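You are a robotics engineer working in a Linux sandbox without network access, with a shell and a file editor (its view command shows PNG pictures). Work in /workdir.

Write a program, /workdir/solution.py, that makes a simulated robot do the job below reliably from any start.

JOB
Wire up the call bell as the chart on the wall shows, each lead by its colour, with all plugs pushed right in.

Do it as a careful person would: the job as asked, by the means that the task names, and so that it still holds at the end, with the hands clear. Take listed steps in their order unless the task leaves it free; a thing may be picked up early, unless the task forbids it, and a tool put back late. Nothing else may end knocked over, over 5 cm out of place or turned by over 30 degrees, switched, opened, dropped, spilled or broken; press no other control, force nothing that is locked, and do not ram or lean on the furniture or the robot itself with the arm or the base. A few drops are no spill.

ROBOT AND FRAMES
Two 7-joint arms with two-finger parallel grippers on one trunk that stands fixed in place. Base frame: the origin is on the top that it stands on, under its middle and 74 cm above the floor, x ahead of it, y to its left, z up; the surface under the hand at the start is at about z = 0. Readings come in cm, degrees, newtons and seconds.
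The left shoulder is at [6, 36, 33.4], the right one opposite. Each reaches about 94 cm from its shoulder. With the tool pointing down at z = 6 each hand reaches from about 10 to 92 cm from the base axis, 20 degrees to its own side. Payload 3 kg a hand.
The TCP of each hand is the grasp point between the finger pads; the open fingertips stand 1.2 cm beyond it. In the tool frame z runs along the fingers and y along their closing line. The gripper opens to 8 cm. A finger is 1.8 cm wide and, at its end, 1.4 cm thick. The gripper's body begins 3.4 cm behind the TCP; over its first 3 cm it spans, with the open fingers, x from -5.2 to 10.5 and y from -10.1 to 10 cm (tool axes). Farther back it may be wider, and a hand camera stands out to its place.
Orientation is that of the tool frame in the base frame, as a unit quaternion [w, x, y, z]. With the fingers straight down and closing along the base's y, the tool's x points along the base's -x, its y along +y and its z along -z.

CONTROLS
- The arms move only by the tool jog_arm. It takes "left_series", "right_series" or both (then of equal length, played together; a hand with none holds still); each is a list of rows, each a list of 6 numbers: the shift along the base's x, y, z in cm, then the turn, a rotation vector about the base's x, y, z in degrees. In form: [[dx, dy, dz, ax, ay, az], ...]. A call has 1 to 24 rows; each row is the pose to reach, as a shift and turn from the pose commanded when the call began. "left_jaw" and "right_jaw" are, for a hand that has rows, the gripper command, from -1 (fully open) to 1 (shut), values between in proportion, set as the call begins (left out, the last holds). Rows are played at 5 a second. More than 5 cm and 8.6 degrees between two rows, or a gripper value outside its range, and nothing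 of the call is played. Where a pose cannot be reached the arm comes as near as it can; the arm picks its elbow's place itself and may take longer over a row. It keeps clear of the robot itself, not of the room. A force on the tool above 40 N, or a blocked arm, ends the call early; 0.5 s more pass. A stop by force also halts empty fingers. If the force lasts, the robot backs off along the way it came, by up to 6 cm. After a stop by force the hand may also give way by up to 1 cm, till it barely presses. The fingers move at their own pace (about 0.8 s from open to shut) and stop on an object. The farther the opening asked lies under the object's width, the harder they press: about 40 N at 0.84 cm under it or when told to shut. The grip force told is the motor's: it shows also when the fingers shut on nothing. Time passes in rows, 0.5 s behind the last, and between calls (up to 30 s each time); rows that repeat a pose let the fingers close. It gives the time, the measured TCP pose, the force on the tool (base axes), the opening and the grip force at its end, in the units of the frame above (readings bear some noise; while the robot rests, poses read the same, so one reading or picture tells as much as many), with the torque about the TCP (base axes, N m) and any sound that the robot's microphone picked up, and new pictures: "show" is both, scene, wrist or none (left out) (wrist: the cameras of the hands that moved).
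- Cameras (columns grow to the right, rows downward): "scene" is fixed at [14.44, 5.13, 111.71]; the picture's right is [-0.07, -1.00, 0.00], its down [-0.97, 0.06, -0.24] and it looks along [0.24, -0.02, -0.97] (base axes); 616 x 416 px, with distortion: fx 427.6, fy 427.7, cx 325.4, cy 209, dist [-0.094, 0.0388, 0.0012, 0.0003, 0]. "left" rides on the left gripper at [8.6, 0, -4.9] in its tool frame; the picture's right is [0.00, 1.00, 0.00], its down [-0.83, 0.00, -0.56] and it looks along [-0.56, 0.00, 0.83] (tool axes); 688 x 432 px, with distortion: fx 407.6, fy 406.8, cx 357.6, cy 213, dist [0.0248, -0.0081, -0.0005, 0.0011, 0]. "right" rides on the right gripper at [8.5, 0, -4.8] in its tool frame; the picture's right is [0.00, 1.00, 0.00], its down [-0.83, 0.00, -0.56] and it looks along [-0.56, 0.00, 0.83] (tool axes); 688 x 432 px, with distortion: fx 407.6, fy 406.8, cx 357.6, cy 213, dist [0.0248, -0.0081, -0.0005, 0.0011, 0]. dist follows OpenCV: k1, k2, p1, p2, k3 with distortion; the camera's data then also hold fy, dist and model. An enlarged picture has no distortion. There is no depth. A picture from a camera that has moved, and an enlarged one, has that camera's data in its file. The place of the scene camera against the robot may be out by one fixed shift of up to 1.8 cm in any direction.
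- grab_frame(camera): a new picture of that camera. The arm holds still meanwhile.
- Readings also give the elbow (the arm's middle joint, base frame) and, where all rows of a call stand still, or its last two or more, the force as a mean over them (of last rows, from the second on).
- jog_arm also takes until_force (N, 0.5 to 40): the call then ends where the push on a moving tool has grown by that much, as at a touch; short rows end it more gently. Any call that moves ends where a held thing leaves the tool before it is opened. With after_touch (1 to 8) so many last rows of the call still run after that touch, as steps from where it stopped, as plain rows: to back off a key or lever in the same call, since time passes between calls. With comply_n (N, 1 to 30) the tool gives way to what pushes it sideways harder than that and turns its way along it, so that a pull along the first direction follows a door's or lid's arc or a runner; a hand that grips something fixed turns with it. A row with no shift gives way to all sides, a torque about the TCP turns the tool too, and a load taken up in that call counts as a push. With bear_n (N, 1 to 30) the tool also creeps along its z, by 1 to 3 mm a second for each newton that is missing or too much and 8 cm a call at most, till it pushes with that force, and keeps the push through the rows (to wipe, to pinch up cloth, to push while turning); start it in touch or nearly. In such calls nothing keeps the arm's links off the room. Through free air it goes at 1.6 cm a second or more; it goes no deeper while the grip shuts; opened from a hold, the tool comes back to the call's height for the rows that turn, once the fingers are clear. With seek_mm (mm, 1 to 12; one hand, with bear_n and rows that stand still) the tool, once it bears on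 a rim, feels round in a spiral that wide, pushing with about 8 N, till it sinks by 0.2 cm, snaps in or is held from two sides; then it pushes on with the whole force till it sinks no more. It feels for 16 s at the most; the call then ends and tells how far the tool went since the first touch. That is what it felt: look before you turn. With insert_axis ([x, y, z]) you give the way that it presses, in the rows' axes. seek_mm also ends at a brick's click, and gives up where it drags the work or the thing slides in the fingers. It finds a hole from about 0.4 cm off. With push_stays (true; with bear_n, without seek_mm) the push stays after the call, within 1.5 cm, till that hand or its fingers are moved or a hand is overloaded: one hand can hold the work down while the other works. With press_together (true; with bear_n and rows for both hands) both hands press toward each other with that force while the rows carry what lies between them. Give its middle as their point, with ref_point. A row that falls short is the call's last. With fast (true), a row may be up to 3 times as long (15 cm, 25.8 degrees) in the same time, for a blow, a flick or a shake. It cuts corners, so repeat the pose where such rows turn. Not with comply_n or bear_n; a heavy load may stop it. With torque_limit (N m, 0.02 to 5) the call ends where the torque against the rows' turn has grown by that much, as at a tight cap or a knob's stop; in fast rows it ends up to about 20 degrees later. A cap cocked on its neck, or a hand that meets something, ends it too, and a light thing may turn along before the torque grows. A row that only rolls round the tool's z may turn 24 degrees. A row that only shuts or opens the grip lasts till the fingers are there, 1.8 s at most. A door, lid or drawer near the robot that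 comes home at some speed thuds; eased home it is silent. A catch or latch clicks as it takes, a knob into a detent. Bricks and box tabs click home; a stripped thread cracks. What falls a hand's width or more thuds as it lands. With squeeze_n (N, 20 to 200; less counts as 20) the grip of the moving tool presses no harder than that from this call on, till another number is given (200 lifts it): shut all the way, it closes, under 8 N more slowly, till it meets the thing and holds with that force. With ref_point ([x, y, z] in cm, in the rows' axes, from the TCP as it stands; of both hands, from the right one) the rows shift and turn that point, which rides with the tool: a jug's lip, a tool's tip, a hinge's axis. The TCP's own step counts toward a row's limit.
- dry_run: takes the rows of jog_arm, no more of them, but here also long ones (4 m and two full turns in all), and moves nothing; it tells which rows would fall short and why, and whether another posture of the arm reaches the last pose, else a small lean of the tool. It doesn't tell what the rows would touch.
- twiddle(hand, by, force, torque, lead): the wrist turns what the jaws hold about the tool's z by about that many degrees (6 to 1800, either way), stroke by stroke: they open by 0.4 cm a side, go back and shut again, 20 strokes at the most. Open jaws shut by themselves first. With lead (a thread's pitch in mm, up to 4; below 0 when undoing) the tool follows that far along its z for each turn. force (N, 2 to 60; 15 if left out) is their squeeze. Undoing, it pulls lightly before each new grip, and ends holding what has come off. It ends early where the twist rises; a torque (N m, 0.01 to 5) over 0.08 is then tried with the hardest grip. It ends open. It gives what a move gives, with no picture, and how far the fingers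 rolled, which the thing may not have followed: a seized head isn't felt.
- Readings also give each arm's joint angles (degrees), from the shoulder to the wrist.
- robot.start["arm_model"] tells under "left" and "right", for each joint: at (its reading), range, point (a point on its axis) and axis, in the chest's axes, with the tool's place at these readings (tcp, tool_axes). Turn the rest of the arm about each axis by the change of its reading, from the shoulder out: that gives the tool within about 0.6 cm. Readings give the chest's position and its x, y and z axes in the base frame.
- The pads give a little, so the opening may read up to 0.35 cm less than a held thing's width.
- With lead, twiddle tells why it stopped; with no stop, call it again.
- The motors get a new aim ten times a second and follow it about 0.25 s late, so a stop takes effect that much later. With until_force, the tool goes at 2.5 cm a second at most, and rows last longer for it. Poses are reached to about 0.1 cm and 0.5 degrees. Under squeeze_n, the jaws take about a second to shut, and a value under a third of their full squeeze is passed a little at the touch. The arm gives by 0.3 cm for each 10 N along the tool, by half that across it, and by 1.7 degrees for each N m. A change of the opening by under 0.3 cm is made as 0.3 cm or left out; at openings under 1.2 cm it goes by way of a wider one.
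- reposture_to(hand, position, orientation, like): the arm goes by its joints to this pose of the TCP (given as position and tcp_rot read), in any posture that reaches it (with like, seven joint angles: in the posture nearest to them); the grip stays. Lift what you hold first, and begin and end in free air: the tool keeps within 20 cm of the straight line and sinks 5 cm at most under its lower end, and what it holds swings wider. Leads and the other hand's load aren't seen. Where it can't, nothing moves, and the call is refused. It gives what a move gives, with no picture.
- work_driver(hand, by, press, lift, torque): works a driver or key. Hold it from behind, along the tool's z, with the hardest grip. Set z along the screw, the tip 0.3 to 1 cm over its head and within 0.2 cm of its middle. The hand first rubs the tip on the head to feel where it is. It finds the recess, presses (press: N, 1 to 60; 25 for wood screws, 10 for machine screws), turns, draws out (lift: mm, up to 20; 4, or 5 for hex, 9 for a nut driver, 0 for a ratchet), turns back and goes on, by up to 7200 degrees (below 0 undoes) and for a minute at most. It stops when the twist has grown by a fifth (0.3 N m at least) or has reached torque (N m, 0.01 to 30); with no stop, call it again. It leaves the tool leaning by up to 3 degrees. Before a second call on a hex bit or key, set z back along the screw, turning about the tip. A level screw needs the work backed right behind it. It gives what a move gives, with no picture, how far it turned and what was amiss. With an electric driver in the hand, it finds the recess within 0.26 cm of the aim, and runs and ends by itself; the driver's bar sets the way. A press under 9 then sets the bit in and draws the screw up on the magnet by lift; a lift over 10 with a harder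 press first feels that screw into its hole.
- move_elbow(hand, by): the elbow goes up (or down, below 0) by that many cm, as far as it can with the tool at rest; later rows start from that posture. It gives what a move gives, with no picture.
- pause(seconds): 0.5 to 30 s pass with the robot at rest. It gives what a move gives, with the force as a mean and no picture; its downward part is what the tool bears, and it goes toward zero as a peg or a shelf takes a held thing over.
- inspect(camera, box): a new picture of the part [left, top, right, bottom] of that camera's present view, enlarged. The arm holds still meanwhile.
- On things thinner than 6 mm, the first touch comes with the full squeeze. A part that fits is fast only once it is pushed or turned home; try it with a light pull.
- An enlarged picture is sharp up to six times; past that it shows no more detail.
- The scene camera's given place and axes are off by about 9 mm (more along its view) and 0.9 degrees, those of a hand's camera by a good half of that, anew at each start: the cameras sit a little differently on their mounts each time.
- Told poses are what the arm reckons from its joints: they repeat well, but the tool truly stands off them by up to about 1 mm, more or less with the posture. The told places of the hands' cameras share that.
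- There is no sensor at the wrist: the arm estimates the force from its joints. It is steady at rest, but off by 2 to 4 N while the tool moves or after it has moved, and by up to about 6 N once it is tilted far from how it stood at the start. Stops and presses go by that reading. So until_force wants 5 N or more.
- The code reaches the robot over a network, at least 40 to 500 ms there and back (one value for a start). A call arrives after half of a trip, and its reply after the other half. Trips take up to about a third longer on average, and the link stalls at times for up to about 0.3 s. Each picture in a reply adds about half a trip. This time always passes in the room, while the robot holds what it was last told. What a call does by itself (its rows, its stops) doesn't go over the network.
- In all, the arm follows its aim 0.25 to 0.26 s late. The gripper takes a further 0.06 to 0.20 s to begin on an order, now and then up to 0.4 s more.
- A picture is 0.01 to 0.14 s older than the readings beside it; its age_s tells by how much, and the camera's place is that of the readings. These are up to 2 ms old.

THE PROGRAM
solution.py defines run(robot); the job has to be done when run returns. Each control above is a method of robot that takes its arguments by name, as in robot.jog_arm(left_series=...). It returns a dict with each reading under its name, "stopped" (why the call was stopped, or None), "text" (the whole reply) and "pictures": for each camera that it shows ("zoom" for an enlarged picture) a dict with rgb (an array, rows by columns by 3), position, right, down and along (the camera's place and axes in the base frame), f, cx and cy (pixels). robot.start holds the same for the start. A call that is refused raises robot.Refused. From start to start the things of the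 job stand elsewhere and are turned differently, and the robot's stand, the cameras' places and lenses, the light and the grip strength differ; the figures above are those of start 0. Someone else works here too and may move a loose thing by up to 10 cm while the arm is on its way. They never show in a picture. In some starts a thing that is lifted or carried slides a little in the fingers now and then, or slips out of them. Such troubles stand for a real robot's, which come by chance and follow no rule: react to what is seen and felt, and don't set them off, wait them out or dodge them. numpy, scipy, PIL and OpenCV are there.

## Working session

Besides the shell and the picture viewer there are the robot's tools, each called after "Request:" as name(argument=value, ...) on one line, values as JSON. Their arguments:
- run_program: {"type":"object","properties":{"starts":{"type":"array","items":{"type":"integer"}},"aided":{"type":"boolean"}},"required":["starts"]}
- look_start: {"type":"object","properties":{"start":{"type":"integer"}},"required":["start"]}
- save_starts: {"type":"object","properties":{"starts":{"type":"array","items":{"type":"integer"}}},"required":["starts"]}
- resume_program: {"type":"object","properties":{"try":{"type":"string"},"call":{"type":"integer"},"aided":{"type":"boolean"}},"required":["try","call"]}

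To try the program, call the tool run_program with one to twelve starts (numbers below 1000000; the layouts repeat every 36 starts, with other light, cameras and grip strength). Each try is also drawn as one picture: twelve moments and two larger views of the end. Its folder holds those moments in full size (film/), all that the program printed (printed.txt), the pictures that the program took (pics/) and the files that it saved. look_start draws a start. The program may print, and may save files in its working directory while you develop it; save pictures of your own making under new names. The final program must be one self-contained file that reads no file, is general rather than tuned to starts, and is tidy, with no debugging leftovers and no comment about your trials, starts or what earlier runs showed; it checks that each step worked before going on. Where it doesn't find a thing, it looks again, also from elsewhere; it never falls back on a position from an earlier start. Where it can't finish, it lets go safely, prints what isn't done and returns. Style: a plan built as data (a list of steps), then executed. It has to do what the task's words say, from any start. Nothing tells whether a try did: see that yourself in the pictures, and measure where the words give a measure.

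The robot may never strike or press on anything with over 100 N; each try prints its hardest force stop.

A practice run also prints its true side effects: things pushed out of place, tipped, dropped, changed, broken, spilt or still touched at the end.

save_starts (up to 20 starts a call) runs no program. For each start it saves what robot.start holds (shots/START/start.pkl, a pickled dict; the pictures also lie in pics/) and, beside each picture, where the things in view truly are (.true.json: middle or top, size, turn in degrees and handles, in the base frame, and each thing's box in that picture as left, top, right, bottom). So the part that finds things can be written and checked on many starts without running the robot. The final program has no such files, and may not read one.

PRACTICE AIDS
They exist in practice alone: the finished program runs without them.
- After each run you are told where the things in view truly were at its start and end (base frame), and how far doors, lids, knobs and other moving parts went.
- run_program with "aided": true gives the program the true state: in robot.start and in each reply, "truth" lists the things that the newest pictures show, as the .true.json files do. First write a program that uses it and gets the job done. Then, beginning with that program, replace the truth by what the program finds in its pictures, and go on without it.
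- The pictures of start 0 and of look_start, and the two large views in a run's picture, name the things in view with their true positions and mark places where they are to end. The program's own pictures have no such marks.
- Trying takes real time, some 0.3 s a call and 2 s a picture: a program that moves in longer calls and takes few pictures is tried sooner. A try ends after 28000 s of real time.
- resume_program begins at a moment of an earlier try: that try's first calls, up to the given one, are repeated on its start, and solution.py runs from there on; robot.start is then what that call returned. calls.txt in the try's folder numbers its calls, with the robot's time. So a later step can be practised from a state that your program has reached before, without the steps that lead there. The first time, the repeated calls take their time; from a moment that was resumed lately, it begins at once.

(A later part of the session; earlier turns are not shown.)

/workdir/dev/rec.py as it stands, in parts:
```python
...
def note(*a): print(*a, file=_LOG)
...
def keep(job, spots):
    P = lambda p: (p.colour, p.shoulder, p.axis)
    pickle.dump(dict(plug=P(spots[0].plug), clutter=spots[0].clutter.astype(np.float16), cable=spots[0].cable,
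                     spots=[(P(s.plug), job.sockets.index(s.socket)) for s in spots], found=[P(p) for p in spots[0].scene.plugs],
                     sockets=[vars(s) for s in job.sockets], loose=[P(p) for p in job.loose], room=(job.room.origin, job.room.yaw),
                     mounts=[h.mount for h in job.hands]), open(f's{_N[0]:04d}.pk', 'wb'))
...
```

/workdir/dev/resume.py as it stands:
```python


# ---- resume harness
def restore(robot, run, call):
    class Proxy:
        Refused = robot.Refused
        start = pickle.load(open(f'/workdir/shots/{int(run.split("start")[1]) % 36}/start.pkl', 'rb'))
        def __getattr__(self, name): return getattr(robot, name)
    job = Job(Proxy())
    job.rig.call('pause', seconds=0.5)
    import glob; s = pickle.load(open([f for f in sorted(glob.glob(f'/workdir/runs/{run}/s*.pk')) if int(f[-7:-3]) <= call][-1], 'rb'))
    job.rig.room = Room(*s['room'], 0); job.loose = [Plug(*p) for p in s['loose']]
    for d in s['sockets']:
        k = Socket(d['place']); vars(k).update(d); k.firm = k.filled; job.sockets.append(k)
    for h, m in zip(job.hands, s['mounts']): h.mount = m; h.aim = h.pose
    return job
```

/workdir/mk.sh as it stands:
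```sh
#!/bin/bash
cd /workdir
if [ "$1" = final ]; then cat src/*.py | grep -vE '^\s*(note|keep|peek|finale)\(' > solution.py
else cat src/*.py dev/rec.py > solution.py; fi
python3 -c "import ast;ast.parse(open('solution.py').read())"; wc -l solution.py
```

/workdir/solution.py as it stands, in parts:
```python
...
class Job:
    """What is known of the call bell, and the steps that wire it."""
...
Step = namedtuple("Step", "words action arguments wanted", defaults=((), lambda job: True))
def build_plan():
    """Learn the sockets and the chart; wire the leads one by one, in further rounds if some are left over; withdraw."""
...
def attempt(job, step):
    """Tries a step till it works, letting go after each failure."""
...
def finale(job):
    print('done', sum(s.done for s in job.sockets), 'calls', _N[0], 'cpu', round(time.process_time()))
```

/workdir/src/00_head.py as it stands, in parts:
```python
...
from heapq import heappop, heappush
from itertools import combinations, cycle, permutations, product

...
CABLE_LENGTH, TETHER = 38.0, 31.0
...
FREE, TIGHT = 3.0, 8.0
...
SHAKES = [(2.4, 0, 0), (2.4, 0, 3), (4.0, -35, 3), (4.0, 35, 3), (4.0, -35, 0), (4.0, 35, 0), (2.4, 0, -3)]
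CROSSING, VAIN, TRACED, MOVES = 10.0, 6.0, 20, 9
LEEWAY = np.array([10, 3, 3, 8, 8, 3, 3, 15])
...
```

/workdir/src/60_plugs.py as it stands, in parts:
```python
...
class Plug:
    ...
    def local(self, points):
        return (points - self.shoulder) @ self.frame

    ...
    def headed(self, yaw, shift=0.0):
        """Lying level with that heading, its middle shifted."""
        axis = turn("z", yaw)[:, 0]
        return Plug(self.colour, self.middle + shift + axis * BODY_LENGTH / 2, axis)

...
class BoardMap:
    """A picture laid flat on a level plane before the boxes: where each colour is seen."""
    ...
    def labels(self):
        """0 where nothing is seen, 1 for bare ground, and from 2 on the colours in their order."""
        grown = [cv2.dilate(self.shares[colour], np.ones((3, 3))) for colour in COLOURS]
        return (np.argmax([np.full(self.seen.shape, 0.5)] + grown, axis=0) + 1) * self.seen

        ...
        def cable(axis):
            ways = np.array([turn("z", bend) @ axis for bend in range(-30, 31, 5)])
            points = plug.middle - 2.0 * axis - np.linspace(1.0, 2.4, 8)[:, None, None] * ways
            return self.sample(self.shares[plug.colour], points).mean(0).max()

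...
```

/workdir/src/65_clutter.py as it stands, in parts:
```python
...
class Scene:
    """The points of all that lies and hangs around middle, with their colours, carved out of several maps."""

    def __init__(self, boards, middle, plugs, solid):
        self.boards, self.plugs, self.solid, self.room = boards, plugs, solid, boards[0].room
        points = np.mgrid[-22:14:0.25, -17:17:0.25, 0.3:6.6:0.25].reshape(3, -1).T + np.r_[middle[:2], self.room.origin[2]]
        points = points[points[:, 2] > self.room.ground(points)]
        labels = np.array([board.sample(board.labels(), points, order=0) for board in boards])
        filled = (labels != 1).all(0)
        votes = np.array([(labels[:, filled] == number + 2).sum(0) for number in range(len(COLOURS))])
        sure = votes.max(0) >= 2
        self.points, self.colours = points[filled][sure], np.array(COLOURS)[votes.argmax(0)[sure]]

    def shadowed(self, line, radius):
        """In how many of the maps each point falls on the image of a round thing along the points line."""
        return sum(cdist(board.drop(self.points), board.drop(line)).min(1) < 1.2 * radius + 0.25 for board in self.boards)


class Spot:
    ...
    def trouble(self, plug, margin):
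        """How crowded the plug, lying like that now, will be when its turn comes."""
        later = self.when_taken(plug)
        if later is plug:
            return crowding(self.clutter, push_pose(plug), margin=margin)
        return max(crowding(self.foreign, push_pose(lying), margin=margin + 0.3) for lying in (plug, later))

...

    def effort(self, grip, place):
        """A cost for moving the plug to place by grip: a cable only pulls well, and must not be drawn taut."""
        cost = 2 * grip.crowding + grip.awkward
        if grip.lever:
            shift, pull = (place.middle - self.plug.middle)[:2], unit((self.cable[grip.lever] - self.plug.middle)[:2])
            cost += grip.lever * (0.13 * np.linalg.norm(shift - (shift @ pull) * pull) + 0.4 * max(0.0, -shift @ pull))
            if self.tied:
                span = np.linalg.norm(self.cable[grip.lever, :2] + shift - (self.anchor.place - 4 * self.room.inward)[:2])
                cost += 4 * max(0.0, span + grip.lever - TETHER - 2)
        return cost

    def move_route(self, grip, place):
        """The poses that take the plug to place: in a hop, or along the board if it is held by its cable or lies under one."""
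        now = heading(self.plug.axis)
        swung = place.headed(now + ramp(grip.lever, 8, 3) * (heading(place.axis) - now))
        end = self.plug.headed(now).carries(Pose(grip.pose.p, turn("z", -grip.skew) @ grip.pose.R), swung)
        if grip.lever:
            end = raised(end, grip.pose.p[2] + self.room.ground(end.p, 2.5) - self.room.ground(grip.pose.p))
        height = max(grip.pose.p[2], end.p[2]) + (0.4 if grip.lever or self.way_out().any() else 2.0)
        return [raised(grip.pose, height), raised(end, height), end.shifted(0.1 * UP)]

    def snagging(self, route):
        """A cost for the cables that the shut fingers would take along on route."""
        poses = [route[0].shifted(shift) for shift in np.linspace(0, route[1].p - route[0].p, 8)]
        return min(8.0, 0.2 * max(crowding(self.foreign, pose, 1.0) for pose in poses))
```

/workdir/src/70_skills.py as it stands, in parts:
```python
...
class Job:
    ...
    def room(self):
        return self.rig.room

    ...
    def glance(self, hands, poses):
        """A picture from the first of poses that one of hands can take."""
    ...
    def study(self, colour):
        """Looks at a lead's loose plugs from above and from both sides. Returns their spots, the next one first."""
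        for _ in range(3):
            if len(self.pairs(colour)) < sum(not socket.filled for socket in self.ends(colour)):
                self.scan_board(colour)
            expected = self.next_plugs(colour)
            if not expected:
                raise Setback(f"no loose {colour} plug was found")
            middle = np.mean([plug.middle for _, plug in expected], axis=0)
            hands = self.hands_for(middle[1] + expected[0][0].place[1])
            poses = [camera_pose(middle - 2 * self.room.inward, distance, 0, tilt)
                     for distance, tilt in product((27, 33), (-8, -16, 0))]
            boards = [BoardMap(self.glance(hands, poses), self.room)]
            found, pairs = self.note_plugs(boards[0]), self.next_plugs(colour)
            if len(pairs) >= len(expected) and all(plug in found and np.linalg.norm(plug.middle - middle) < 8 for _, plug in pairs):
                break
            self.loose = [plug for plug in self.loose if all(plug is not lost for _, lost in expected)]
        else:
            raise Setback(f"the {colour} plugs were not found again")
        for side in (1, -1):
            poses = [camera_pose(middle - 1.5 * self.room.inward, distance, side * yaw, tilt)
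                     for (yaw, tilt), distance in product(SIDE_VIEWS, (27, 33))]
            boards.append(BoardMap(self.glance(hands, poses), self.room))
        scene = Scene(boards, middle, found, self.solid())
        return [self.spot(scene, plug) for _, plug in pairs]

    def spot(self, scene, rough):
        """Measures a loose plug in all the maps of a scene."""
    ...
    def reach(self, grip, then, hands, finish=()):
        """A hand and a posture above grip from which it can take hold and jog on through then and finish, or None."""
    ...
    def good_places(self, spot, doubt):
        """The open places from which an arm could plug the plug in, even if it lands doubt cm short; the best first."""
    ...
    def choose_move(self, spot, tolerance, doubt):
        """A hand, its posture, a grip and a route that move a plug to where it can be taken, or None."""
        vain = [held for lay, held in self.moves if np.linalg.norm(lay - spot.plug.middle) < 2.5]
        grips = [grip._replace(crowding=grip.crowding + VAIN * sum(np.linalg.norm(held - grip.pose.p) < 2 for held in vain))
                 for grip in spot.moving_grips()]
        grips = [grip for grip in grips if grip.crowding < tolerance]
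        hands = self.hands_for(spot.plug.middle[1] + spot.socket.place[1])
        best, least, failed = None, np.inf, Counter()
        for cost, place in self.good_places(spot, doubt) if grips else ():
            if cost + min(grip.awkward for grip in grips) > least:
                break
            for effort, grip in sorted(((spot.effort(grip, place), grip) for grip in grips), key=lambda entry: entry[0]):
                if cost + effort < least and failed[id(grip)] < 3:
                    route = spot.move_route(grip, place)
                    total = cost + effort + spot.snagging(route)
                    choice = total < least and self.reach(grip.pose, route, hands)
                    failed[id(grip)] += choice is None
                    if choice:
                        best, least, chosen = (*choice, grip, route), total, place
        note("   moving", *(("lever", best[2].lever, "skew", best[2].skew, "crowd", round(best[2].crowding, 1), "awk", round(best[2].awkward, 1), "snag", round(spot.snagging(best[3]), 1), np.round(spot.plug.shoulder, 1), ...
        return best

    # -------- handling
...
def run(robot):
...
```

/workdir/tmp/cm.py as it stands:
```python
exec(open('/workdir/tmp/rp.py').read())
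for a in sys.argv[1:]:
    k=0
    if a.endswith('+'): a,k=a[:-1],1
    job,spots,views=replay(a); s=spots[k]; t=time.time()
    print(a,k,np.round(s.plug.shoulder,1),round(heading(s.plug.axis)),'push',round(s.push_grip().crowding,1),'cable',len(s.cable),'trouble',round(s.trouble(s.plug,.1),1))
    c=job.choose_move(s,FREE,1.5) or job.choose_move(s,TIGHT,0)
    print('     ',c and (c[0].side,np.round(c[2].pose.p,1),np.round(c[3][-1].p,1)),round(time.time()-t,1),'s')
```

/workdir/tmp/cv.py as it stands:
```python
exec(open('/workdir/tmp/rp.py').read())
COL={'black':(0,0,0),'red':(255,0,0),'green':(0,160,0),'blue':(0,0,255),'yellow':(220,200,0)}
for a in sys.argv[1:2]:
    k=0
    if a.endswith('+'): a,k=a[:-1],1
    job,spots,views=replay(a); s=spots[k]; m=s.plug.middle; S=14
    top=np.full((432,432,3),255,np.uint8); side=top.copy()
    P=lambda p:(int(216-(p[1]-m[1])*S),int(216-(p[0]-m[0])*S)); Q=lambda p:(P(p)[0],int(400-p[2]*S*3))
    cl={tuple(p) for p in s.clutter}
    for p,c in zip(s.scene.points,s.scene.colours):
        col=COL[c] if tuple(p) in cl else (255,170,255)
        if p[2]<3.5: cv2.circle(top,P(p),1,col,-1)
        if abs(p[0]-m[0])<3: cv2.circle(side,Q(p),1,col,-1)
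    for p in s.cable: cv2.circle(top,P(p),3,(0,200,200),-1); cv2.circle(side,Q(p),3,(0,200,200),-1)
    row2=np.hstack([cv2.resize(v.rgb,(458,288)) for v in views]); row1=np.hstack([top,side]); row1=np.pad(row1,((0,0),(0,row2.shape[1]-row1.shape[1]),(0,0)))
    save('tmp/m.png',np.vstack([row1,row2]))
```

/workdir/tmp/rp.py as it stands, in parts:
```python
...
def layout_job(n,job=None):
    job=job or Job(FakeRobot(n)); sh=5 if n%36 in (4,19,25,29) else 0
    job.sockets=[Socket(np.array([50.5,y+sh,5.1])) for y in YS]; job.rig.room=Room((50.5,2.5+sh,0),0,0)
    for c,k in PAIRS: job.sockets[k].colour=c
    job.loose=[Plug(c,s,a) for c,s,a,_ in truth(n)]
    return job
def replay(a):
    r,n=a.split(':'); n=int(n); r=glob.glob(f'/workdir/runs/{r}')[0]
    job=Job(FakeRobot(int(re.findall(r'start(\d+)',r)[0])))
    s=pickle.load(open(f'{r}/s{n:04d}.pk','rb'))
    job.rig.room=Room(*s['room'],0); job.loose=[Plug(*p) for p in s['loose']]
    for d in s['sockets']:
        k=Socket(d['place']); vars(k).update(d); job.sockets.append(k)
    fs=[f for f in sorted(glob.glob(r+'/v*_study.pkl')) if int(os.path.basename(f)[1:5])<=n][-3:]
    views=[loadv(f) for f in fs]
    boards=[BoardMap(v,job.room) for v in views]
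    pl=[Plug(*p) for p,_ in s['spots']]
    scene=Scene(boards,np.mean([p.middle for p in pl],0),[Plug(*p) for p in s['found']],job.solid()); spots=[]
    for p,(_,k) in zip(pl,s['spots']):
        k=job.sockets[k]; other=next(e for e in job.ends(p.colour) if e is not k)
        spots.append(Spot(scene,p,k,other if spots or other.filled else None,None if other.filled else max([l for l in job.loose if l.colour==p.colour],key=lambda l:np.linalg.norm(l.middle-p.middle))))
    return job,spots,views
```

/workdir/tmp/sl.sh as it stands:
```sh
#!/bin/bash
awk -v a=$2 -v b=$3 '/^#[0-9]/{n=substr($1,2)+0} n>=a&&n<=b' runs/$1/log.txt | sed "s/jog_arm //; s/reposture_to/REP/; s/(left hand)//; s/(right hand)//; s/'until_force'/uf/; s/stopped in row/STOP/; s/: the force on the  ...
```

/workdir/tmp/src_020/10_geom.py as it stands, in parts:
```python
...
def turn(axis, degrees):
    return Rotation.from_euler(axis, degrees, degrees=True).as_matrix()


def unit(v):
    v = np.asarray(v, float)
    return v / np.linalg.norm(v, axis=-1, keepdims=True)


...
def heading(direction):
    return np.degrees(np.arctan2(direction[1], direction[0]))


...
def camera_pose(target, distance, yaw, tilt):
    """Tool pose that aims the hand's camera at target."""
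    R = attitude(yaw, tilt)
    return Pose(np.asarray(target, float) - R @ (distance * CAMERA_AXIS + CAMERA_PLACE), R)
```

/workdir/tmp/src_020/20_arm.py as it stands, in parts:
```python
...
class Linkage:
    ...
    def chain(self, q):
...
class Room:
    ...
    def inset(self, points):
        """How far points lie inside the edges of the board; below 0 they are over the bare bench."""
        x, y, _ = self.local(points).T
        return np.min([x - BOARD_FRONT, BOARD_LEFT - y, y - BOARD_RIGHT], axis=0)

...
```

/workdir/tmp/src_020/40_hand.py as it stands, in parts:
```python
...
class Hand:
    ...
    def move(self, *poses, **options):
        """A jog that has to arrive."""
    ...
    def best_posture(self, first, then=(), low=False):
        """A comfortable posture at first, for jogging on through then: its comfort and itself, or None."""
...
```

```bash
cd /workdir && python - <<'EOF'
def sub(f,a,b):
    s=open(f).read(); assert s.count(a)==1,(f,a,s.count(a)); open(f,'w').write(s.replace(a,b))
C='src/65_clutter.py'
s=open(C).read()
a=s.index('    def effort(self'); b=s.index('    def move_route')
s=s[:a]+'''    def effort(self, grip, shift):
        """A cost for shifting a grip; the cable to a plug that is in must not be drawn taut."""
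        cost = 2 * grip.crowding + grip.awkward
        if grip.lever and self.tied:
            span = self.cable[grip.lever] + shift - (self.anchor.place - 4 * self.room.inward)
            cost += 4 * max(0.0, np.linalg.norm(span[:2]) + grip.lever - TETHER - 2)
        return cost

    def moves(self, grips, place):
        """Each grip with a cost for moving the plug to place by it: a cable only pulls well."""
        shift = (place.middle - self.plug.middle) * [1, 1, 0]
        pulls = unit((self.cable - self.plug.middle) * [1, 1, 0])
        limp = 0.13 * np.abs(np.cross(pulls, shift)[:, 2]) + 0.4 * np.maximum(0.0, -pulls @ shift)
        return [(self.effort(grip, shift) + grip.lever * limp[grip.lever], grip, place) for grip in grips]

    def tugs(self, grips):
        """Like moves, for pulls that only draw the plug some way along its cable, where no single move frees it."""
        for bearing, length in product(range(0, 360, 30), (6, 10)):
            shift = length * turn("z", bearing)[:, 0]
            stretches = self.cable - self.cable[np.maximum(np.arange(len(self.cable)) - 5, 0)]
            gains = np.linalg.norm(stretches + shift, axis=1) - np.linalg.norm(stretches, axis=1)
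            fit = (gains > 2.5) & (self.room.local(self.cable + shift)[:, 0] < -12) & (self.room.inset(self.cable + shift) > -5)
            place = self.plug.headed(heading(self.plug.axis), shift)
            yield from ((self.effort(grip, shift) + TUG - gains[grip.lever], grip, place)
                        for grip in grips if grip.lever > 2 and fit[grip.lever])

'''+s[b:]
open(C,'w').write(s)
K='src/70_skills.py'
s=open(K).read()
a=s.index('        best, least, failed = None'); b=s.index('        note("   moving"')
s=s[:a]+'''        best, least, failed = None, np.inf, Counter()
        places = self.good_places(spot, doubt) if grips else ()
        for cost, moves in chain([(0.0, spot.tugs(grips))], ((cost, spot.moves(grips, place)) for cost, place in places)):
            if cost > least:
                break
            for effort, grip, place in sorted(moves, key=lambda move: move[0]):
                if cost + effort < least and failed[id(grip)] < 3:
                    route = spot.move_route(grip, place)
                    total = cost + effort + spot.snagging(route)
                    choice = total < least and self.reach(grip.pose, route, hands)
                    failed[id(grip)] += choice is None
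                    if choice:
                        best, least = (*choice, grip, route), total
                        note_ = (place, cost)
'''+s[b:]
s=s.replace('np.round(chosen.shoulder, 1), round(heading(chosen.axis)), "trouble", round(spot.trouble(chosen, 0.1), 1),','np.round(note_[0].shoulder, 1), round(heading(note_[0].axis)), "trouble", round(spot.trouble(note_[0], 0.1), 1), "TUG" * (note_[1] == 0), spot.plug.colour,')
open(K,'w').write(s)
sub('src/00_head.py','CROSSING, VAIN, TRACED, MOVES = 10.0, 6.0, 20, 9','CROSSING, VAIN, TUG, TRACED, MOVES = 10.0, 6.0, 27.0, 20, 9')
sub('src/00_head.py','import combinations,','import chain, combinations,')
sub('mk.sh',"(note|keep|peek|finale)\\(","(note_ =|(note|keep|peek|finale)\\()")
EOF
cat mk.sh; python tmp/cm.py 020_start75:{362+,389} 020_start15:{229,288,372,649,687,794,865} 020_start74:{267,357,619} 017_start39:625 2>&1 | cut -c1-190
```

```text
#!/bin/bash
cd /workdir
if [ "$1" = final ]; then cat src/*.py | grep -vE '^\s*(note_ =|(note|keep|peek|finale)\()' > solution.py
else cat src/*.py dev/rec.py > solution.py; fi
python3 -c "import ast;ast.parse(open('solution.py').read())"; wc -l solution.py
020_start75:362 1 [ 41.3 -14.7   1.5] -70 push 108.1 cable 21 trouble 147.6
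   moving lever 16 skew 0 crowd 0.0 awk 6.5 snag 0.0 [ 41.3 -14.7   1.5] -> [36.3 -6.   1.5] -70 trouble 175.2 TUG yellow cost 23.5
      ('right', array([32.4,  2.9,  1.8]), array([27.4, 11.6,  1.9])) 16.3 s
020_start75:389 0 [ 43.1 -14.3   1.3] -64 push 85.6 cable 20 trouble 85.6
Traceback (most recent call last):
  File "/workdir/tmp/cm.py", line 7, in <module>
    c=job.choose_move(s,FREE,1.5) or job.choose_move(s,TIGHT,0)
      ~~~~~~~~~~~~~~~^^^^^^^^^^^^
  File "<string>", line 1407, in choose_move
TypeError: can't multiply sequence by non-int of type 'numpy.bool'
```

```bash
cd /workdir && sed -i 's/"TUG" \* (note_\[1\] == 0)/"TUG" * int(note_[1] == 0)/' src/70_skills.py && python tmp/cm.py 020_start75:389 020_start15:{229,288,372,649,687,794,865} 020_start74:{267,357,619} 017_start39:625 2>&1 | cut -c1-190; cat > tmp/pf.py <<'EOF'
exec(open('/workdir/tmp/rp.py').read())
import cProfile,pstats
job,spots,views=replay(sys.argv[1]); s=spots[0]
cProfile.run('job.choose_move(s,FREE,1.5)','/tmp/prof'); pstats.Stats('/tmp/prof').sort_stats('cumtime').print_stats(14)
EOF
python tmp/pf.py 017_start39:625 | cut -c1-130 | tail -20
```

```text
020_start75:389 0 [ 43.1 -14.3   1.3] -64 push 85.6 cable 20 trouble 85.6
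   moving lever 10 skew 0 crowd 0.0 awk 5.4 snag 0.0 [ 43.1 -14.3   1.3] -> [ 39.  -15.5   1.3] -45 trouble 0.0  yellow cost 12.1
      ('left', array([34.7, -8.2,  2. ]), array([30.2, -9.7,  2.1])) 9.3 s
020_start15:229 0 [40.9  5.5  1.4] 23 push 46.5 cable 20 trouble 50.9
   moving lever 5 skew 0 crowd 1.1 awk 4.3 snag 0.4 [40.9  5.5  1.4] -> [40.7  2.8  1.3] 35 trouble 0.0  red cost 11.4
      ('left', array([32.6,  1.3,  2.1]), array([33.1, -2.5,  2.2])) 14.8 s
020_start15:288 0 [38.5  1.7  1.3] 47 push 54.2 cable 18 trouble 54.2
   moving lever 3 skew 0 crowd 0.7 awk 3.2 snag 5.0 [38.5  1.7  1.3] -> [44.9 -6.4  1.3] 21 trouble 0.0  red cost 18.5
      ('right', array([33.8, -3.7,  2. ]), array([38.3, -9.1,  2.1])) 22.8 s
020_start15:372 0 [39.2  3.9  1.3] 58 push 188.1 cable 20 trouble 190.4
   moving lever 16 skew -28 crowd 0.2 awk 8.9 snag 0.5 [39.2  3.9  1.3] -> [35.3  1.6  1.3] 20 trouble 0.0  green cost 17.5
      ('left', array([25.4, -9.1,  2. ]), array([ 20.9, -10.6,   2.1])) 7.7 s
020_start15:649 0 [47.9 -4.9  1.3] 13 push 19.9 cable 18 trouble 19.9
   moving NONE 0
   moving lever 10 skew 0 crowd 5.2 awk 5.2 snag 0.6 [47.9 -4.9  1.3] -> [39.2 -9.9  1.3] 13 trouble 70.4 TUG red cost 34.5
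      ('left', array([34.7, -4.5,  2. ]), array([26. , -9.5,  2.1])) 6.1 s
020_start15:687 0 [47.4 -7.9  1.3] -6 push 12.4 cable 22 trouble 12.4
   moving lever 9 skew 0 crowd 0.1 awk 4.8 snag 0.4 [47.4 -7.9  1.3] -> [ 38.8 -12.9   1.4] -6 trouble 60.4 TUG red cost 23.9
      ('left', array([35.3, -4.6,  2. ]), array([26.7, -9.6,  2.1])) 4.8 s
020_start15:794 0 [46.6 -9.1  1.3] -21 push 23.3 cable 22 trouble 23.7
   moving lever 19 skew 68 crowd 1.3 awk 13.2 snag 0.0 [46.6 -9.1  1.3] -> [ 51.6 -17.8   1.3] -21 trouble 1.0 TUG red cost 34.1
      ('left', array([28.4, -6.7,  2.1]), array([ 33.4, -15.4,   2.2])) 6.0 s
020_start15:865 0 [44.8 -5.6  1.3] 4 push 44.6 cable 17 trouble 45.0
   moving lever 14 skew 0 crowd 0.3 awk 6.3 snag 0.0 [44.8 -5.6  1.3] -> [ 44.8 -15.6   1.4] 4 trouble 28.8 TUG red cost 28.7
      ('left', array([29.1, -0.8,  2. ]), array([ 29.1, -10.8,   2.1])) 10.4 s
020_start74:267 0 [35.3 -3.   1.3] 77 push 86.4 cable 19 trouble 87.1
   moving lever 0 skew 0 crowd 2.0 awk 4.8 snag 1.1 [35.3 -3.   1.3] -> [33.6  4.5  1.3] 83 trouble 0.0  red cost 15.0
      ('right', array([35.9, -0.5,  2.2]), array([33.9,  7. ,  2.3])) 14.9 s
020_start74:357 0 [50.  14.5  1.3] 52 push 0.0 cable 20 trouble 0.0
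   moving lever 2 skew -52 crowd 0.0 awk 6.9 snag 0.0 [50.  14.5  1.3] -> [44.5 12.8  1.3] -19 trouble 0.0  black cost 10.5
      ('right', array([45.7, 10.1,  2.1]), array([38.9, 15.5,  2.2])) 4.5 s
020_start74:619 0 [49.9 14.4  1.3] 53 push 85.0 cable 20 trouble 86.2
   moving lever 14 skew 0 crowd 0.0 awk 8.1 snag 0.0 [49.9 14.4  1.3] -> [44.9 23.1  1.3] 53 trouble 1.2 TUG black cost 25.2
      ('left', array([36.9, 10.4,  2.4]), array([31.9, 19. ,  2.5])) 2.9 s
017_start39:625 0 [ 43.1 -16.3   1.3] -59 push 40.9 cable 20 trouble 43.1
   moving lever 9 skew 0 crowd 0.1 awk 6.3 snag 0.9 [ 43.1 -16.3   1.3] -> [ 34.8 -15.    1.3] -92 trouble 0.0  yellow cost 16.5
      ('left', array([34.7, -6.7,  2.5]), array([27.2, -5.2,  2.6])) 29.3 s
   Ordered by: cumulative time
   List reduced from 250 to 14 due to restriction <14>

   ncalls  tottime  percall  cumtime  percall filename:lineno(function)
        1    0.000    0.000   46.541   46.541 {built-in method builtins.exec}
        1    0.000    0.000   46.541   46.541 <string>:1(<module>)
        1    0.006    0.006   46.541   46.541 <string>:1386(choose_move)
       35    0.002    0.000   45.768    1.308 <string>:1344(reach)
       46    0.016    0.000   45.427    0.988 <string>:407(best_posture)
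       74    0.000    0.000   43.301    0.585 <string>:1395(<genexpr>)
       74    0.001    0.000   43.170    0.583 <string>:1373(good_places)
       23    0.000    0.000   43.002    1.870 <string>:1362(reach_socket)
      928    0.101    0.000   31.312    0.034 <string>:141(follow)
    36029    1.676    0.000   28.026    0.001 <string>:130(converge)
   105637    0.719    0.000   14.959    0.000 <string>:126(jacobian)
     2294    0.008    0.000   12.651    0.006 <string>:403(room_for)
     2294    0.236    0.000   12.637    0.006 <string>:394(margins)
   146287    2.873    0.000   11.536    0.000 <string>:66(rotvec)
```

```bash
cd /workdir && sed -i 's/        cost = 2 \* grip.crowding + grip.awkward/        cost = (4 if grip.lever else 2) * grip.crowding + grip.awkward/' src/65_clutter.py && cat > mkres.sh <<'EOF'
#!/bin/bash
# usage: mkres.sh run call colour [rest]
cd /workdir; ./mk.sh >/dev/null; cat dev/resume.py >> solution.py
cat >> solution.py <<EOT
PATIENCE = 9000.0
def run(robot):
    job = restore(robot, '$1', $2); job.lead = '$3'
    attempt(job, Step("wire the {job.lead} lead", Job.wire))
    for step in build_plan()[2:${4:-2}] + build_plan()[-2:]:
        if step.wanted(job):
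            attempt(job, step)
    finale(job)
EOT
EOF
chmod +x mkres.sh; ./mkres.sh 020_start15 649 red 14; grep -n "^649 \|^650 \|^229 " runs/020_start15/calls.txt | cut -c1-120
```

```text
229:229 527.6 s grab_frame
649:649 1734.5 s grab_frame
650:650 1749.0 s reposture_to
```

Request:
resume_program(try="020_start15", call=649, aided=true)

```text
start 15: the program ran to its end; ended at 2112 s after 137 calls; force stops 0; side effects: none; picture: runs/021_start15/film.png
truly, at the start (base frame, cm): black lead middle [30.4, 26.7, 0.9]; black plug middle [42.3, 24.7, 1.3], turned -116.0 degrees; black plug middle [39.4, 18.6, 1.3], turned -116.0 degrees; green lead middle [27.2, 10.6, 1.0]; green plug middle [40.3, 13.5, 1.3], turned -90.0 degrees; green plug middle [39.2, 7.2, 1.3], turned -91.0 degrees; red lead middle [23.7, 3.1, 0.9]; red plug middle [36.7, 2.7, 1.3], turned -108.0 degrees; red plug middle [34.9, -3.8, 1.3], turned -105.0 degrees; yellow lead middle [29.1, -8.2, 0.9]; yellow plug middle [42.1, -9.1, 1.3], turned -109.0 degrees; yellow plug middle [39.9, -15.5, 1.3], turned -109.0 degrees; blue lead middle [26.5, -24.3, 0.8]; blue plug middle [38.7, -19.8, 1.3], turned -85.0 degrees; blue plug middle [39.3, -26.6, 1.3], turned -85.0 degrees
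truly, at the end (base frame, cm): black lead middle [37.7, 25.2, 2.9]; black plug middle [49.0, 30.5, 5.1], turned -90.0 degrees; black plug middle [49.0, 19.5, 5.1], turned -90.0 degrees; green lead middle [37.8, -1.0, 2.8]; green plug middle [50.0, 5.0, 5.1], turned -90.0 degrees; green plug middle [50.0, -7.5, 5.1], turned -90.0 degrees; red lead middle [36.5, -8.1, 2.2]; red plug middle [47.4, -5.0, 1.3], turned -76.0 degrees; red plug middle [50.0, -12.0, 5.1], turned -90.0 degrees; yellow lead middle [39.8, -13.0, 2.7]; yellow plug middle [50.0, 0.5, 5.1], turned -90.0 degrees; yellow plug middle [50.0, -25.5, 5.1], turned -90.0 degrees; blue lead middle [42.1, -5.6, 4.7]; blue plug middle [50.0, -21.0, 5.1], turned -90.0 degrees; blue plug middle [49.9, 9.5, 5.1], turned -90.0 degrees
could not wire the red lead: something lies under the fingers
could not wire the red lead: the fingers did not get their hold
could not wire the red lead: the fingers did not get their hold
could not wire the red lead: the fingers did not get their hold
could not wire the red lead: a red plug lies where it cannot be taken
done 9 calls 137 cpu 65
```

```bash
cd /workdir && tmp/sl.sh 021_start15 0 140 | grep -v "REP\|grab_frame\|dry_run\|picture\|'right': -1.0\|'left': -1.0\|CHECK" | cut -c1-150 | sed 's/ q=\[[^]]*\]//' | head -90
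```

```text
#1 pause right 0 {'seconds': 0.5} -> p=[47.23,0.98,18.69] F=[-1.6,-1.4,1.9] o=7.96  
===== wire the red lead
   plug red [47.8 -3.   1.3] 23 to 14 push 20.6 None out [-0. -0.  0.] cable 18 []
   moving NONE 0
   moving lever 10 skew 28 crowd 4.9 awk 7.2 snag 1.5 [47.8 -3.   1.3] -> [39.1 -8.   1.3] 23 trouble 69.3 TUG red cost 46.2
#15 left 3 {'left': 0.42500000000000004} -> p=[35.78,-4.4,12.48] F=[0.4,-0.8,-0.4] o=2.26  
#16 left 5 {uf: 8.0} -> p=[35.76,-4.34,6.51] F=[0.9,-2.2,0.1] o=2.26  
#17 left 12 {uf: 8.0} -> p=[34.84,-4.23,2.06] F=[1.5,-1.2,-1.2] o=2.26  
#18 left 3 {'left': 1.0} -> p=[34.84,-4.24,2.07] F=[2.1,-1.5,-0.9] o=0.35  
#19 left 9 {uf: 10.0} -> p=[34.17,-5.07,2.88] F=[5.5,-2.2,-0.1] o=0.35  STOP 3 
#20 left 3 {uf: 16.0} -> p=[34.38,-4.78,2.67] F=[4.2,-2.7,-0.9] o=0.35  
#21 left 3 {'left': 0.4} -> p=[34.27,-4.67,2.57] F=[1.2,-1.3,-0.2] o=2.46  
#22 left 4 {uf: 10.0} -> p=[35.17,-4.83,6.98] F=[0.5,-1.0,-1.5] o=2.46  
#23 left 8 {uf: 10.0,'left': 0.4} -> p=[35.16,-4.87,21.02] F=[1.0,0.2,-0.8] o=2.46  
   plug red [47.7 -4.9  1.3] 12 to 14 push 20.2 None out [-0. -0.  0.] cable 16 []
   moving NONE 0
   moving lever 10 skew 52 crowd 7.2 awk 11.2 snag 1.1 [47.7 -4.9  1.3] -> [39.  -9.9  1.4] 12 trouble 73.7 TUG red cost 59.3
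#37 right 3 {'right': 0.025000000000000022} -> p=[36.11,-3.75,12.24] F=[-1.1,0.4,0.6] o=3.86  
#38 right 5 {uf: 8.0} -> p=[36.11,-3.72,6.2] F=[-1.7,-2.4,2.6] o=3.86  
#39 right 12 {uf: 8.0} -> p=[35.07,-4.27,3.53] F=[-3.1,-3.6,6.6] o=3.86  STOP 8 
SETBACK Setback('something lies under the fingers') 
#40 right 4 {uf: 10.0} -> p=[36.64,-3.5,7.71] F=[-2.3,-0.2,1.0] o=3.86  
#41 right 8 {uf: 10.0,'right': 0.4} -> p=[36.59,-3.57,21.04] F=[-1.5,-2.2,0.4] o=2.38  
===== wire the red lead
   plug red [47.7 -4.9  1.3] 14 to 14 push 17.2 None out [-0. -0. -0.] cable 22 []
   moving lever 19 skew 68 crowd 1.1 awk 13.2 snag 0.0 [47.7 -4.9  1.3] -> [ 52.7 -13.6   1.3] 14 trouble 121.6 TUG red cost 36.0
#55 left 3 {'left': -0.6000000000000001} -> p=[26.58,-7.22,12.21] F=[1.5,1.3,0.2] o=6.44  
#56 left 5 {uf: 8.0} -> p=[26.55,-7.19,6.19] F=[0.7,0.1,-0.3] o=6.44  
#57 left 13 {uf: 8.0} -> p=[28.39,-7.21,2.1] F=[0.1,1.1,0.3] o=6.44  
#58 left 3 {'left': 1.0} -> p=[28.38,-7.21,2.1] F=[0.3,1.0,0.2] o=0.0  
SETBACK Setback('the fingers did not get their hold') 
#59 left 3 {'left': 0.4} -> p=[28.39,-7.21,2.09] F=[0.0,1.1,0.3] o=2.42  
#60 left 4 {uf: 10.0} -> p=[26.6,-7.2,6.16] F=[0.2,0.5,-0.4] o=2.42  
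#61 left 8 {uf: 10.0,'left': 0.4} -> p=[26.62,-7.19,20.99] F=[1.2,0.5,-1.4] o=2.42  
===== wire the red lead
   plug red [47.7 -4.9  1.3] 14 to 14 push 19.0 None out [-0. -0. -0.] cable 22 []
   moving NONE 0
   moving lever 19 skew 68 crowd 7.5 awk 13.2 snag 0.0 [47.7 -4.9  1.3] -> [ 52.7 -13.6   1.3] 14 trouble 127.4 TUG red cost 61.8
#78 left 3 {'left': -0.6000000000000001} -> p=[26.53,-6.55,12.16] F=[1.4,0.1,0.2] o=6.4  
#79 left 5 {uf: 8.0} -> p=[26.59,-6.52,6.17] F=[0.8,1.3,-0.2] o=6.4  
#80 left 12 {uf: 8.0} -> p=[28.38,-6.52,2.09] F=[0.1,0.1,0.3] o=6.4  
#81 left 3 {'left': 1.0} -> p=[28.38,-6.52,2.08] F=[0.3,0.2,0.3] o=0.0  
SETBACK Setback('the fingers did not get their hold') 
#82 left 3 {'left': 0.4} -> p=[28.38,-6.52,2.08] F=[0.2,0.3,0.3] o=2.42  
#83 left 4 {uf: 10.0} -> p=[26.57,-6.52,6.18] F=[1.1,0.8,-0.2] o=2.42  
#84 left 8 {uf: 10.0,'left': 0.4} -> p=[26.55,-6.52,20.98] F=[-0.3,-0.2,-1.3] o=2.42  
   ORDER ('red',)
===== wire the red lead
   plug red [47.7 -4.9  1.3] 13 to 14 push 17.3 None out [-0. -0. -0.] cable 22 []
   moving NONE 0
   moving lever 18 skew -68 crowd 7.3 awk 11.7 snag 0.1 [47.7 -4.9  1.3] -> [ 52.7 -13.6   1.3] 13 trouble 127.6 TUG red cost 61.3
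#108 right 3 {'right': -0.6000000000000001} -> p=[28.2,-5.17,12.35] F=[0.5,-2.4,0.4] o=6.4  
#109 right 5 {uf: 8.0} -> p=[28.21,-5.17,6.36] F=[-0.1,-0.1,1.6] o=6.4  
#110 right 13 {uf: 8.0} -> p=[28.21,-5.17,2.09] F=[-3.3,-1.7,4.9] o=6.4  STOP 13 
#111 right 3 {'right': 1.0} -> p=[28.23,-5.21,2.08] F=[-1.5,-1.3,2.2] o=0.0  
SETBACK Setback('the fingers did not get their hold') 
#112 right 3 {'right': 0.4} -> p=[28.22,-5.2,2.07] F=[-1.7,-1.2,2.1] o=2.42  
#113 right 4 {uf: 10.0} -> p=[28.2,-5.15,6.51] F=[-0.2,-1.5,0.5] o=2.42  
#114 right 8 {uf: 10.0,'right': 0.4} -> p=[28.21,-5.15,20.99] F=[-0.2,-0.8,-1.7] o=2.42  
===== wire the red lead
   plug red [47.9 -4.9  1.3] 14 to 14 push 18.3 None out [-0. -0.  0.] cable 21 []
   moving NONE 0
   moving NONE 0
SETBACK Blocked('a red plug lies where it cannot be taken') 
===== check all plugs
===== let go
===== take the hands clear
```

```bash
cd /workdir && ls runs/021_start15/s*.pk; python tmp/cv.py 021_start15:$(ls runs/021_start15/s*.pk | sed -n 3p | sed 's/.*s0*\([0-9]*\).pk/\1/')
```

```text
runs/021_start15/s0010.pk
runs/021_start15/s0035.pk
runs/021_start15/s0050.pk
runs/021_start15/s0073.pk
runs/021_start15/s0106.pk
runs/021_start15/s0123.pk
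```

View /workdir/tmp/m.png

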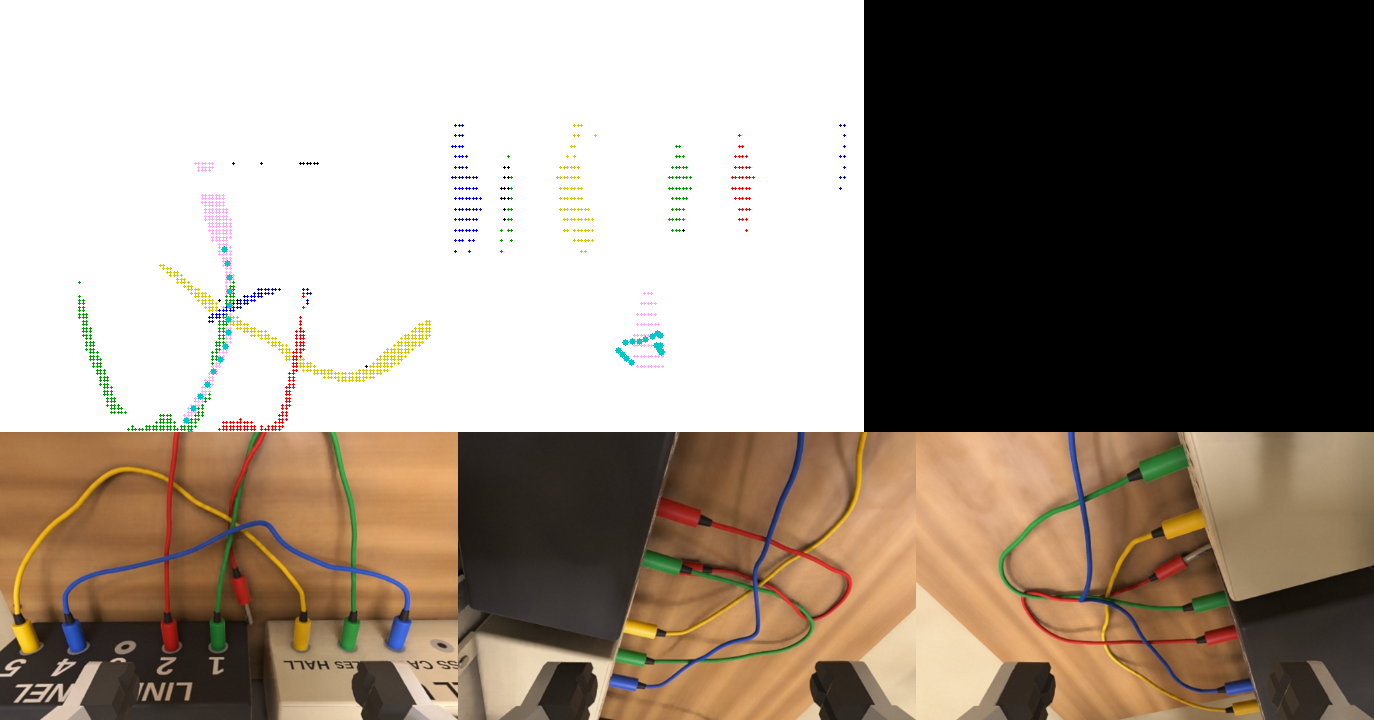

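```bash
cd /workdir && python - <<'EOF'
def sub(f,a,b):
    s=open(f).read(); assert s.count(a)==1,(f,a,s.count(a)); open(f,'w').write(s.replace(a,b))
K='src/70_skills.py'
sub(K,'''        for side in (1, -1):
            poses = [camera_pose(middle - 1.5''','''        behind = middle - np.clip(self.room.local(middle)[0] + 24, 0, 11) * self.room.inward
        poses = [camera_pose(behind, distance, 0, tilt) for tilt, distance in product((-26, -18, -10), (30, 36))]
        boards.append(BoardMap(self.glance(hands, poses), self.room))
        for side in (1, -1):
            poses = [camera_pose(middle - 1.5''')
sub(K,"Looks at a lead's loose plugs from above and from both sides.","Looks at a lead's loose plugs and their cables from above, then from both sides.")
C='src/65_clutter.py'
sub(C,'''        filled = (labels != 1).all(0)
''','''        filled = (labels != 1).all(0) & labels[:2].any(0)
''')
sub(C,'''carved out of several maps."""''','''carved out of two top and two side maps."""''')
sub('dev/rec.py',"dict(plug=P(spots[0].plug),","dict(nb=len(spots[0].scene.boards), plug=P(spots[0].plug),")
sub('tmp/rp.py',"<=n][-3:]","<=n][-s.get('nb',3):]")
sub('tmp/tops.sh',"a[i-2]","a[i-3]")
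sub('tmp/cv.py',"(458,288)","(344,216)")
EOF
cat > tmp/bv.py <<'EOF'
exec(open('/workdir/tmp/rp.py').read())
for n in (0,4):
  job=layout_job(n)
  for x in (28,34,40,48):
    row=[]
    for y in (-32,-20,-8,4,16,28,36):
        middle=np.array([x,y,1.3]); behind = middle - np.clip(job.room.local(middle)[0] + 24, 0, 11) * job.room.inward
        poses = [camera_pose(behind, distance, 0, tilt) for tilt, distance in product((-26, -18, -10), (30, 36))]
        r=''
        for h in job.hands:
            r+=str(next((i for i,p in enumerate(poses) if h.best_posture(p)[1] is not None),'-'))
        row.append(r)
    print(n,x,row)
EOF
python tmp/bv.py
```

```text
0 28 ['00', '00', '00', '00', '00', '00', '00']
0 34 ['00', '00', '00', '00', '00', '00', '00']
0 40 ['00', '00', '00', '00', '00', '00', '00']
0 48 ['00', '00', '00', '00', '00', '00', '04']
4 28 ['00', '00', '00', '00', '00', '00', '00']
4 34 ['00', '00', '00', '00', '00', '00', '00']
4 40 ['00', '00', '00', '00', '00', '00', '00']
4 48 ['00', '00', '00', '00', '00', '00', '04']
```

```bash
cd /workdir && ./mkres.sh 020_start15 649 red 14
```

```text
(no output)
```

Request:
resume_program(try="020_start15", call=649, aided=true)

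```text
start 15: the program ran to its end; ended at 2719 s after 357 calls; force stops 0; side effects: none; picture: runs/022_start15/film.png
truly, at the start (base frame, cm): black lead middle [30.4, 26.7, 0.9]; black plug middle [42.3, 24.7, 1.3], turned -116.0 degrees; black plug middle [39.4, 18.6, 1.3], turned -116.0 degrees; green lead middle [27.2, 10.6, 1.0]; green plug middle [40.3, 13.5, 1.3], turned -90.0 degrees; green plug middle [39.2, 7.2, 1.3], turned -91.0 degrees; red lead middle [23.7, 3.1, 0.9]; red plug middle [36.7, 2.7, 1.3], turned -108.0 degrees; red plug middle [34.9, -3.8, 1.3], turned -105.0 degrees; yellow lead middle [29.1, -8.2, 0.9]; yellow plug middle [42.1, -9.1, 1.3], turned -109.0 degrees; yellow plug middle [39.9, -15.5, 1.3], turned -109.0 degrees; blue lead middle [26.5, -24.3, 0.8]; blue plug middle [38.7, -19.8, 1.3], turned -85.0 degrees; blue plug middle [39.3, -26.6, 1.3], turned -85.0 degrees
truly, at the end (base frame, cm): black lead middle [37.7, 25.2, 2.9]; black plug middle [49.0, 30.5, 5.1], turned -90.0 degrees; black plug middle [49.0, 19.5, 5.1], turned -90.0 degrees; green lead middle [38.4, -3.7, 2.5]; green plug middle [50.0, 5.0, 5.1], turned -90.0 degrees; green plug middle [50.0, -7.5, 5.1], turned -90.0 degrees; red lead middle [39.8, 1.6, 3.3]; red plug middle [50.0, 14.0, 5.1], turned -90.0 degrees; red plug middle [50.0, -12.0, 5.1], turned -90.0 degrees; yellow lead middle [39.9, -13.0, 2.8]; yellow plug middle [50.0, 0.5, 5.1], turned -90.0 degrees; yellow plug middle [50.0, -25.5, 5.1], turned -90.0 degrees; blue lead middle [42.3, -5.6, 5.0]; blue plug middle [50.0, -21.0, 5.1], turned -91.0 degrees; blue plug middle [49.9, 9.5, 5.1], turned -90.0 degrees
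could not wire the red lead: a red plug lies where it cannot be taken
could not check all plugs: the left arm was stopped (stopped (left hand): the arm was blocked; the commanded pose is now the measured one)
done 10 calls 357 cpu 167
```

```bash
cd /workdir; cat > tmp/sb.sh <<'EOF'
#!/bin/bash
# brief: plans, grips and pulls
awk '/^#[0-9]/{n=$1} /^=====|SETBACK|^   plug|moving|HOOKED|leant/{print n,$0} /^#/&&(/_jaw.: 1.0/||/stopped in row/){print}' runs/$1/log.txt | sed "s/array//g; s/np.float64//g; s/  */ /g; s/out \[-\?0\. -\?0\. -\?0\.\] //; s/jog_arm //; s/ t=[0-9.]*//; s/ g=[0-9.]*//; s/ q=\[[^]]*\]//; s/stopped in row/STOP/; s/(\(left\|right\) hand).*//; s/: the force.*//; s/'until_force'/uf/" | cut -c1-160
EOF
chmod +x tmp/sb.sh; tmp/sb.sh 022_start15
```

```text
#1 ===== wire the red lead
#13 plug red [47.8 -3. 1.3] 23 to 14 push 19.4 None cable 17 []
#13 moving NONE 0
#13 moving lever 10 skew 28 crowd 3.5 awk 7.3 snag 1.7 [47.8 -3. 1.3] -> [39.1 -8. 1.3] 23 trouble 95.8 TUG red cost 41.2
#21 left 3 {'left_jaw': 1.0} -> p=[34.93, -4.25, 2.14] F=[1.5, -2.7, 0.2] o=0.31 
#22 left 9 {uf: 10.0} -> p=[34.26, -5.1, 2.8] F=[5.7, -1.3, 0.0] o=0.31 STOP 3 
#41 plug red [47.7 -4.9 1.3] 12 to 14 push 18.6 None cable 17 []
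#41 moving NONE 0
#41 moving lever 9 skew 0 crowd 6.7 awk 4.3 snag 0.4 [47.7 -4.9 1.3] -> [39. -9.9 1.4] 12 trouble 102.6 TUG red cost 49.6
#49 left 3 {'left_jaw': 1.0} -> p=[35.09, -4.93, 1.87] F=[1.4, -0.8, 0.2] o=0.35 
#50 left 8 {uf: 10.0} -> p=[34.61, -5.47, 2.5] F=[7.0, -2.0, 1.4] o=0.31 STOP 2 
#69 plug red [47.5 -8. 1.3] -4 to 14 push 13.4 ('right', -0.0) out [-5. 0.4 0. ] cable 16 []
#69 moving lever 9 skew 0 crowd 0.0 awk 4.2 snag 0.1 [47.5 -8. 1.3] -> [ 38.8 -13. 1.3] -4 trouble 93.2 TUG red cost 22.7
#77 left 3 {'left_jaw': 1.0} -> p=[35.06, -5.12, 1.85] F=[1.2, -2.0, 2.0] o=0.31 
#78 left 8 {uf: 10.0} -> p=[34.58, -5.85, 2.62] F=[5.3, -1.7, -0.2] o=0.31 STOP 2 
#97 plug red [47.5 -8.5 1.3] -6 to 14 push 15.3 ('right', -0.0) out [-5.2 0.5 0. ] cable 16 []
#97 moving NONE 0
#97 moving lever 9 skew 0 crowd 6.0 awk 4.2 snag 1.2 [47.5 -8.5 1.3] -> [ 38.8 -13.5 1.4] -6 trouble 52.4 TUG red cost 47.9
#105 left 3 {'left_jaw': 1.0} -> p=[35.06, -5.36, 1.83] F=[0.7, -0.6, 0.7] o=0.31 
#106 left 8 {uf: 10.0} -> p=[34.57, -6.05, 2.62] F=[5.3, -0.3, 0.3] o=0.31 STOP 2 
#125 plug red [47.5 -9.1 1.3] -7 to 14 push 30.1 ('right', -0.0) cable 22 []
#125 moving lever 20 skew 0 crowd 0.0 awk 8.6 snag 2.2 [47.5 -9.1 1.3] -> [ 52.5 -17.7 1.3] -7 trouble 5.9 TUG red cost 28.8
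#133 left 3 {'left_jaw': 1.0} -> p=[29.3, -7.85, 2.02] F=[1.2, -0.1, -0.3] o=0.31 
#156 plug red [47.4 -9.8 1.3] -9 to 14 push 49.5 None cable 21 []
#156 moving lever 15 skew 0 crowd 0.0 awk 6.3 snag 0.0 [47.4 -9.8 1.3] -> [ 47.4 -19.8 1.3] -9 trouble 99.4 TUG red cost 27.1
#164 left 3 {'left_jaw': 1.0} -> p=[29.38, -5.7, 1.82] F=[-0.2, -0.3, 0.2] o=0.27 
#186 plug red [46. -9.9 1.3] -6 to 14 push 111.0 ('right', -0.0) cable 20 []
#186 moving lever 11 skew 28 crowd 0.0 awk 7.6 snag 0.0 [46. -9.9 1.3] -> [ 41. -18.5 1.3] -6 trouble 64.8 TUG red cost 26.5
#194 left 3 {'left_jaw': 1.0} -> p=[31.18, -8.33, 2.05] F=[1.7, -0.2, -0.1] o=0.27 
#198 left 8 {uf: 10.0, 'left_jaw': 0.4} -> p=[25.87, -16.94, 15.84] F=[4.6, 2.8, -3.0] o=2.38 STOP 5 
#198 HOOKED 2.4 0 0
#212 plug red [ 38.9 -11.8 1.7] -4 to 14 push 86.6 ('left', -0.0) out [-5.4 0.4 -0. ] cable 16 []
#212 moving lever 4 skew 0 crowd 0.0 awk 2.7 snag 0.0 [ 38.9 -11.8 1.7] -> [ 28.9 -11.8 1.6] -4 trouble 0.0 TUG red cost 19.8
#217 left 3 {'left_jaw': 1.0} -> p=[31.06, -12.42, 1.85] F=[0.3, -0.7, -0.5] o=0.27 
#218 left 8 {uf: 10.0} -> p=[26.97, -12.35, 2.4] F=[5.6, 1.9, 1.7] o=0.27 STOP 4 
#236 plug red [ 36.2 -10.6 1.3] -2 to 14 push 47.2 ('left', -0.0) out [-2.3 0.1 -0. ] cable 16 []
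#236 moving lever 3 skew 0 crowd 0.0 awk 2.4 snag 0.0 [ 36.2 -10.6 1.3] -> [ 27.6 -15.6 1.3] -2 trouble 0.0 TUG red cost 19.4
#244 left 3 {'left_jaw': 1.0} -> p=[29.44, -11.5, 1.82] F=[0.3, -0.9, 0.8] o=0.27 
#248 SETBACK Blocked('a red plug lies where it cannot be taken') 
#258 ===== wire the red lead
#273 plug red [ 24.1 -10.3 1.3] 75 to 14 push 0.0 None cable 20 []
#273 moving lever 0 skew 0 crowd 0.0 awk 0.9 snag 0.0 [ 24.1 -10.3 1.3] -> [39.9 -1.8 1.3] 39 trouble 0.0 red cost 7.9
#279 right 3 {'right_jaw': 1.0} -> p=[23.65, -11.68, 1.93] F=[-1.7, 0.6, 1.7] o=1.29 
#295 plug red [39.8 -2.8 1.3] 20 to 14 push 22.7 ('right', -0.0) out [-5. -1.8 0. ] cable 20 []
#295 moving lever 8 skew 0 crowd 0.0 awk 4.1 snag 0.0 [39.8 -2.8 1.3] -> [ 34.8 -11.5 1.4] 20 trouble 2.3 TUG red cost 21.4
#302 left 3 {'left_jaw': 1.0} -> p=[29.39, -8.01, 1.88] F=[-0.1, -0.2, -0.4] o=0.27 
#320 plug red [ 33.4 -10.4 1.3] 20 to 14 push 0.0 ('left', -0.0) cable 20 []
#329 left 3 {'left_jaw': 1.0} -> p=[30.93, -11.34, 2.17] F=[0.2, 0.6, 0.4] o=1.29 
#332 left 15 {uf: 8.0} -> p=[46.74, 13.93, 5.98] F=[0.9, -0.3, 0.4] o=1.29 STOP 11 
#335 left 11 {uf: 15.0} -> p=[47.9, 13.91, 5.98] F=[0.4, -0.1, -0.3] o=1.29 STOP 6 
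#339 ===== check all plugs
#341 ['the left forearm leant on something, up to 84 N', 'stopped 
#341 SETBACK Setback('the left arm was stopped (stopped 
#341 ===== check all plugs
#355 ===== let go
#355 ===== take the hands clear
```

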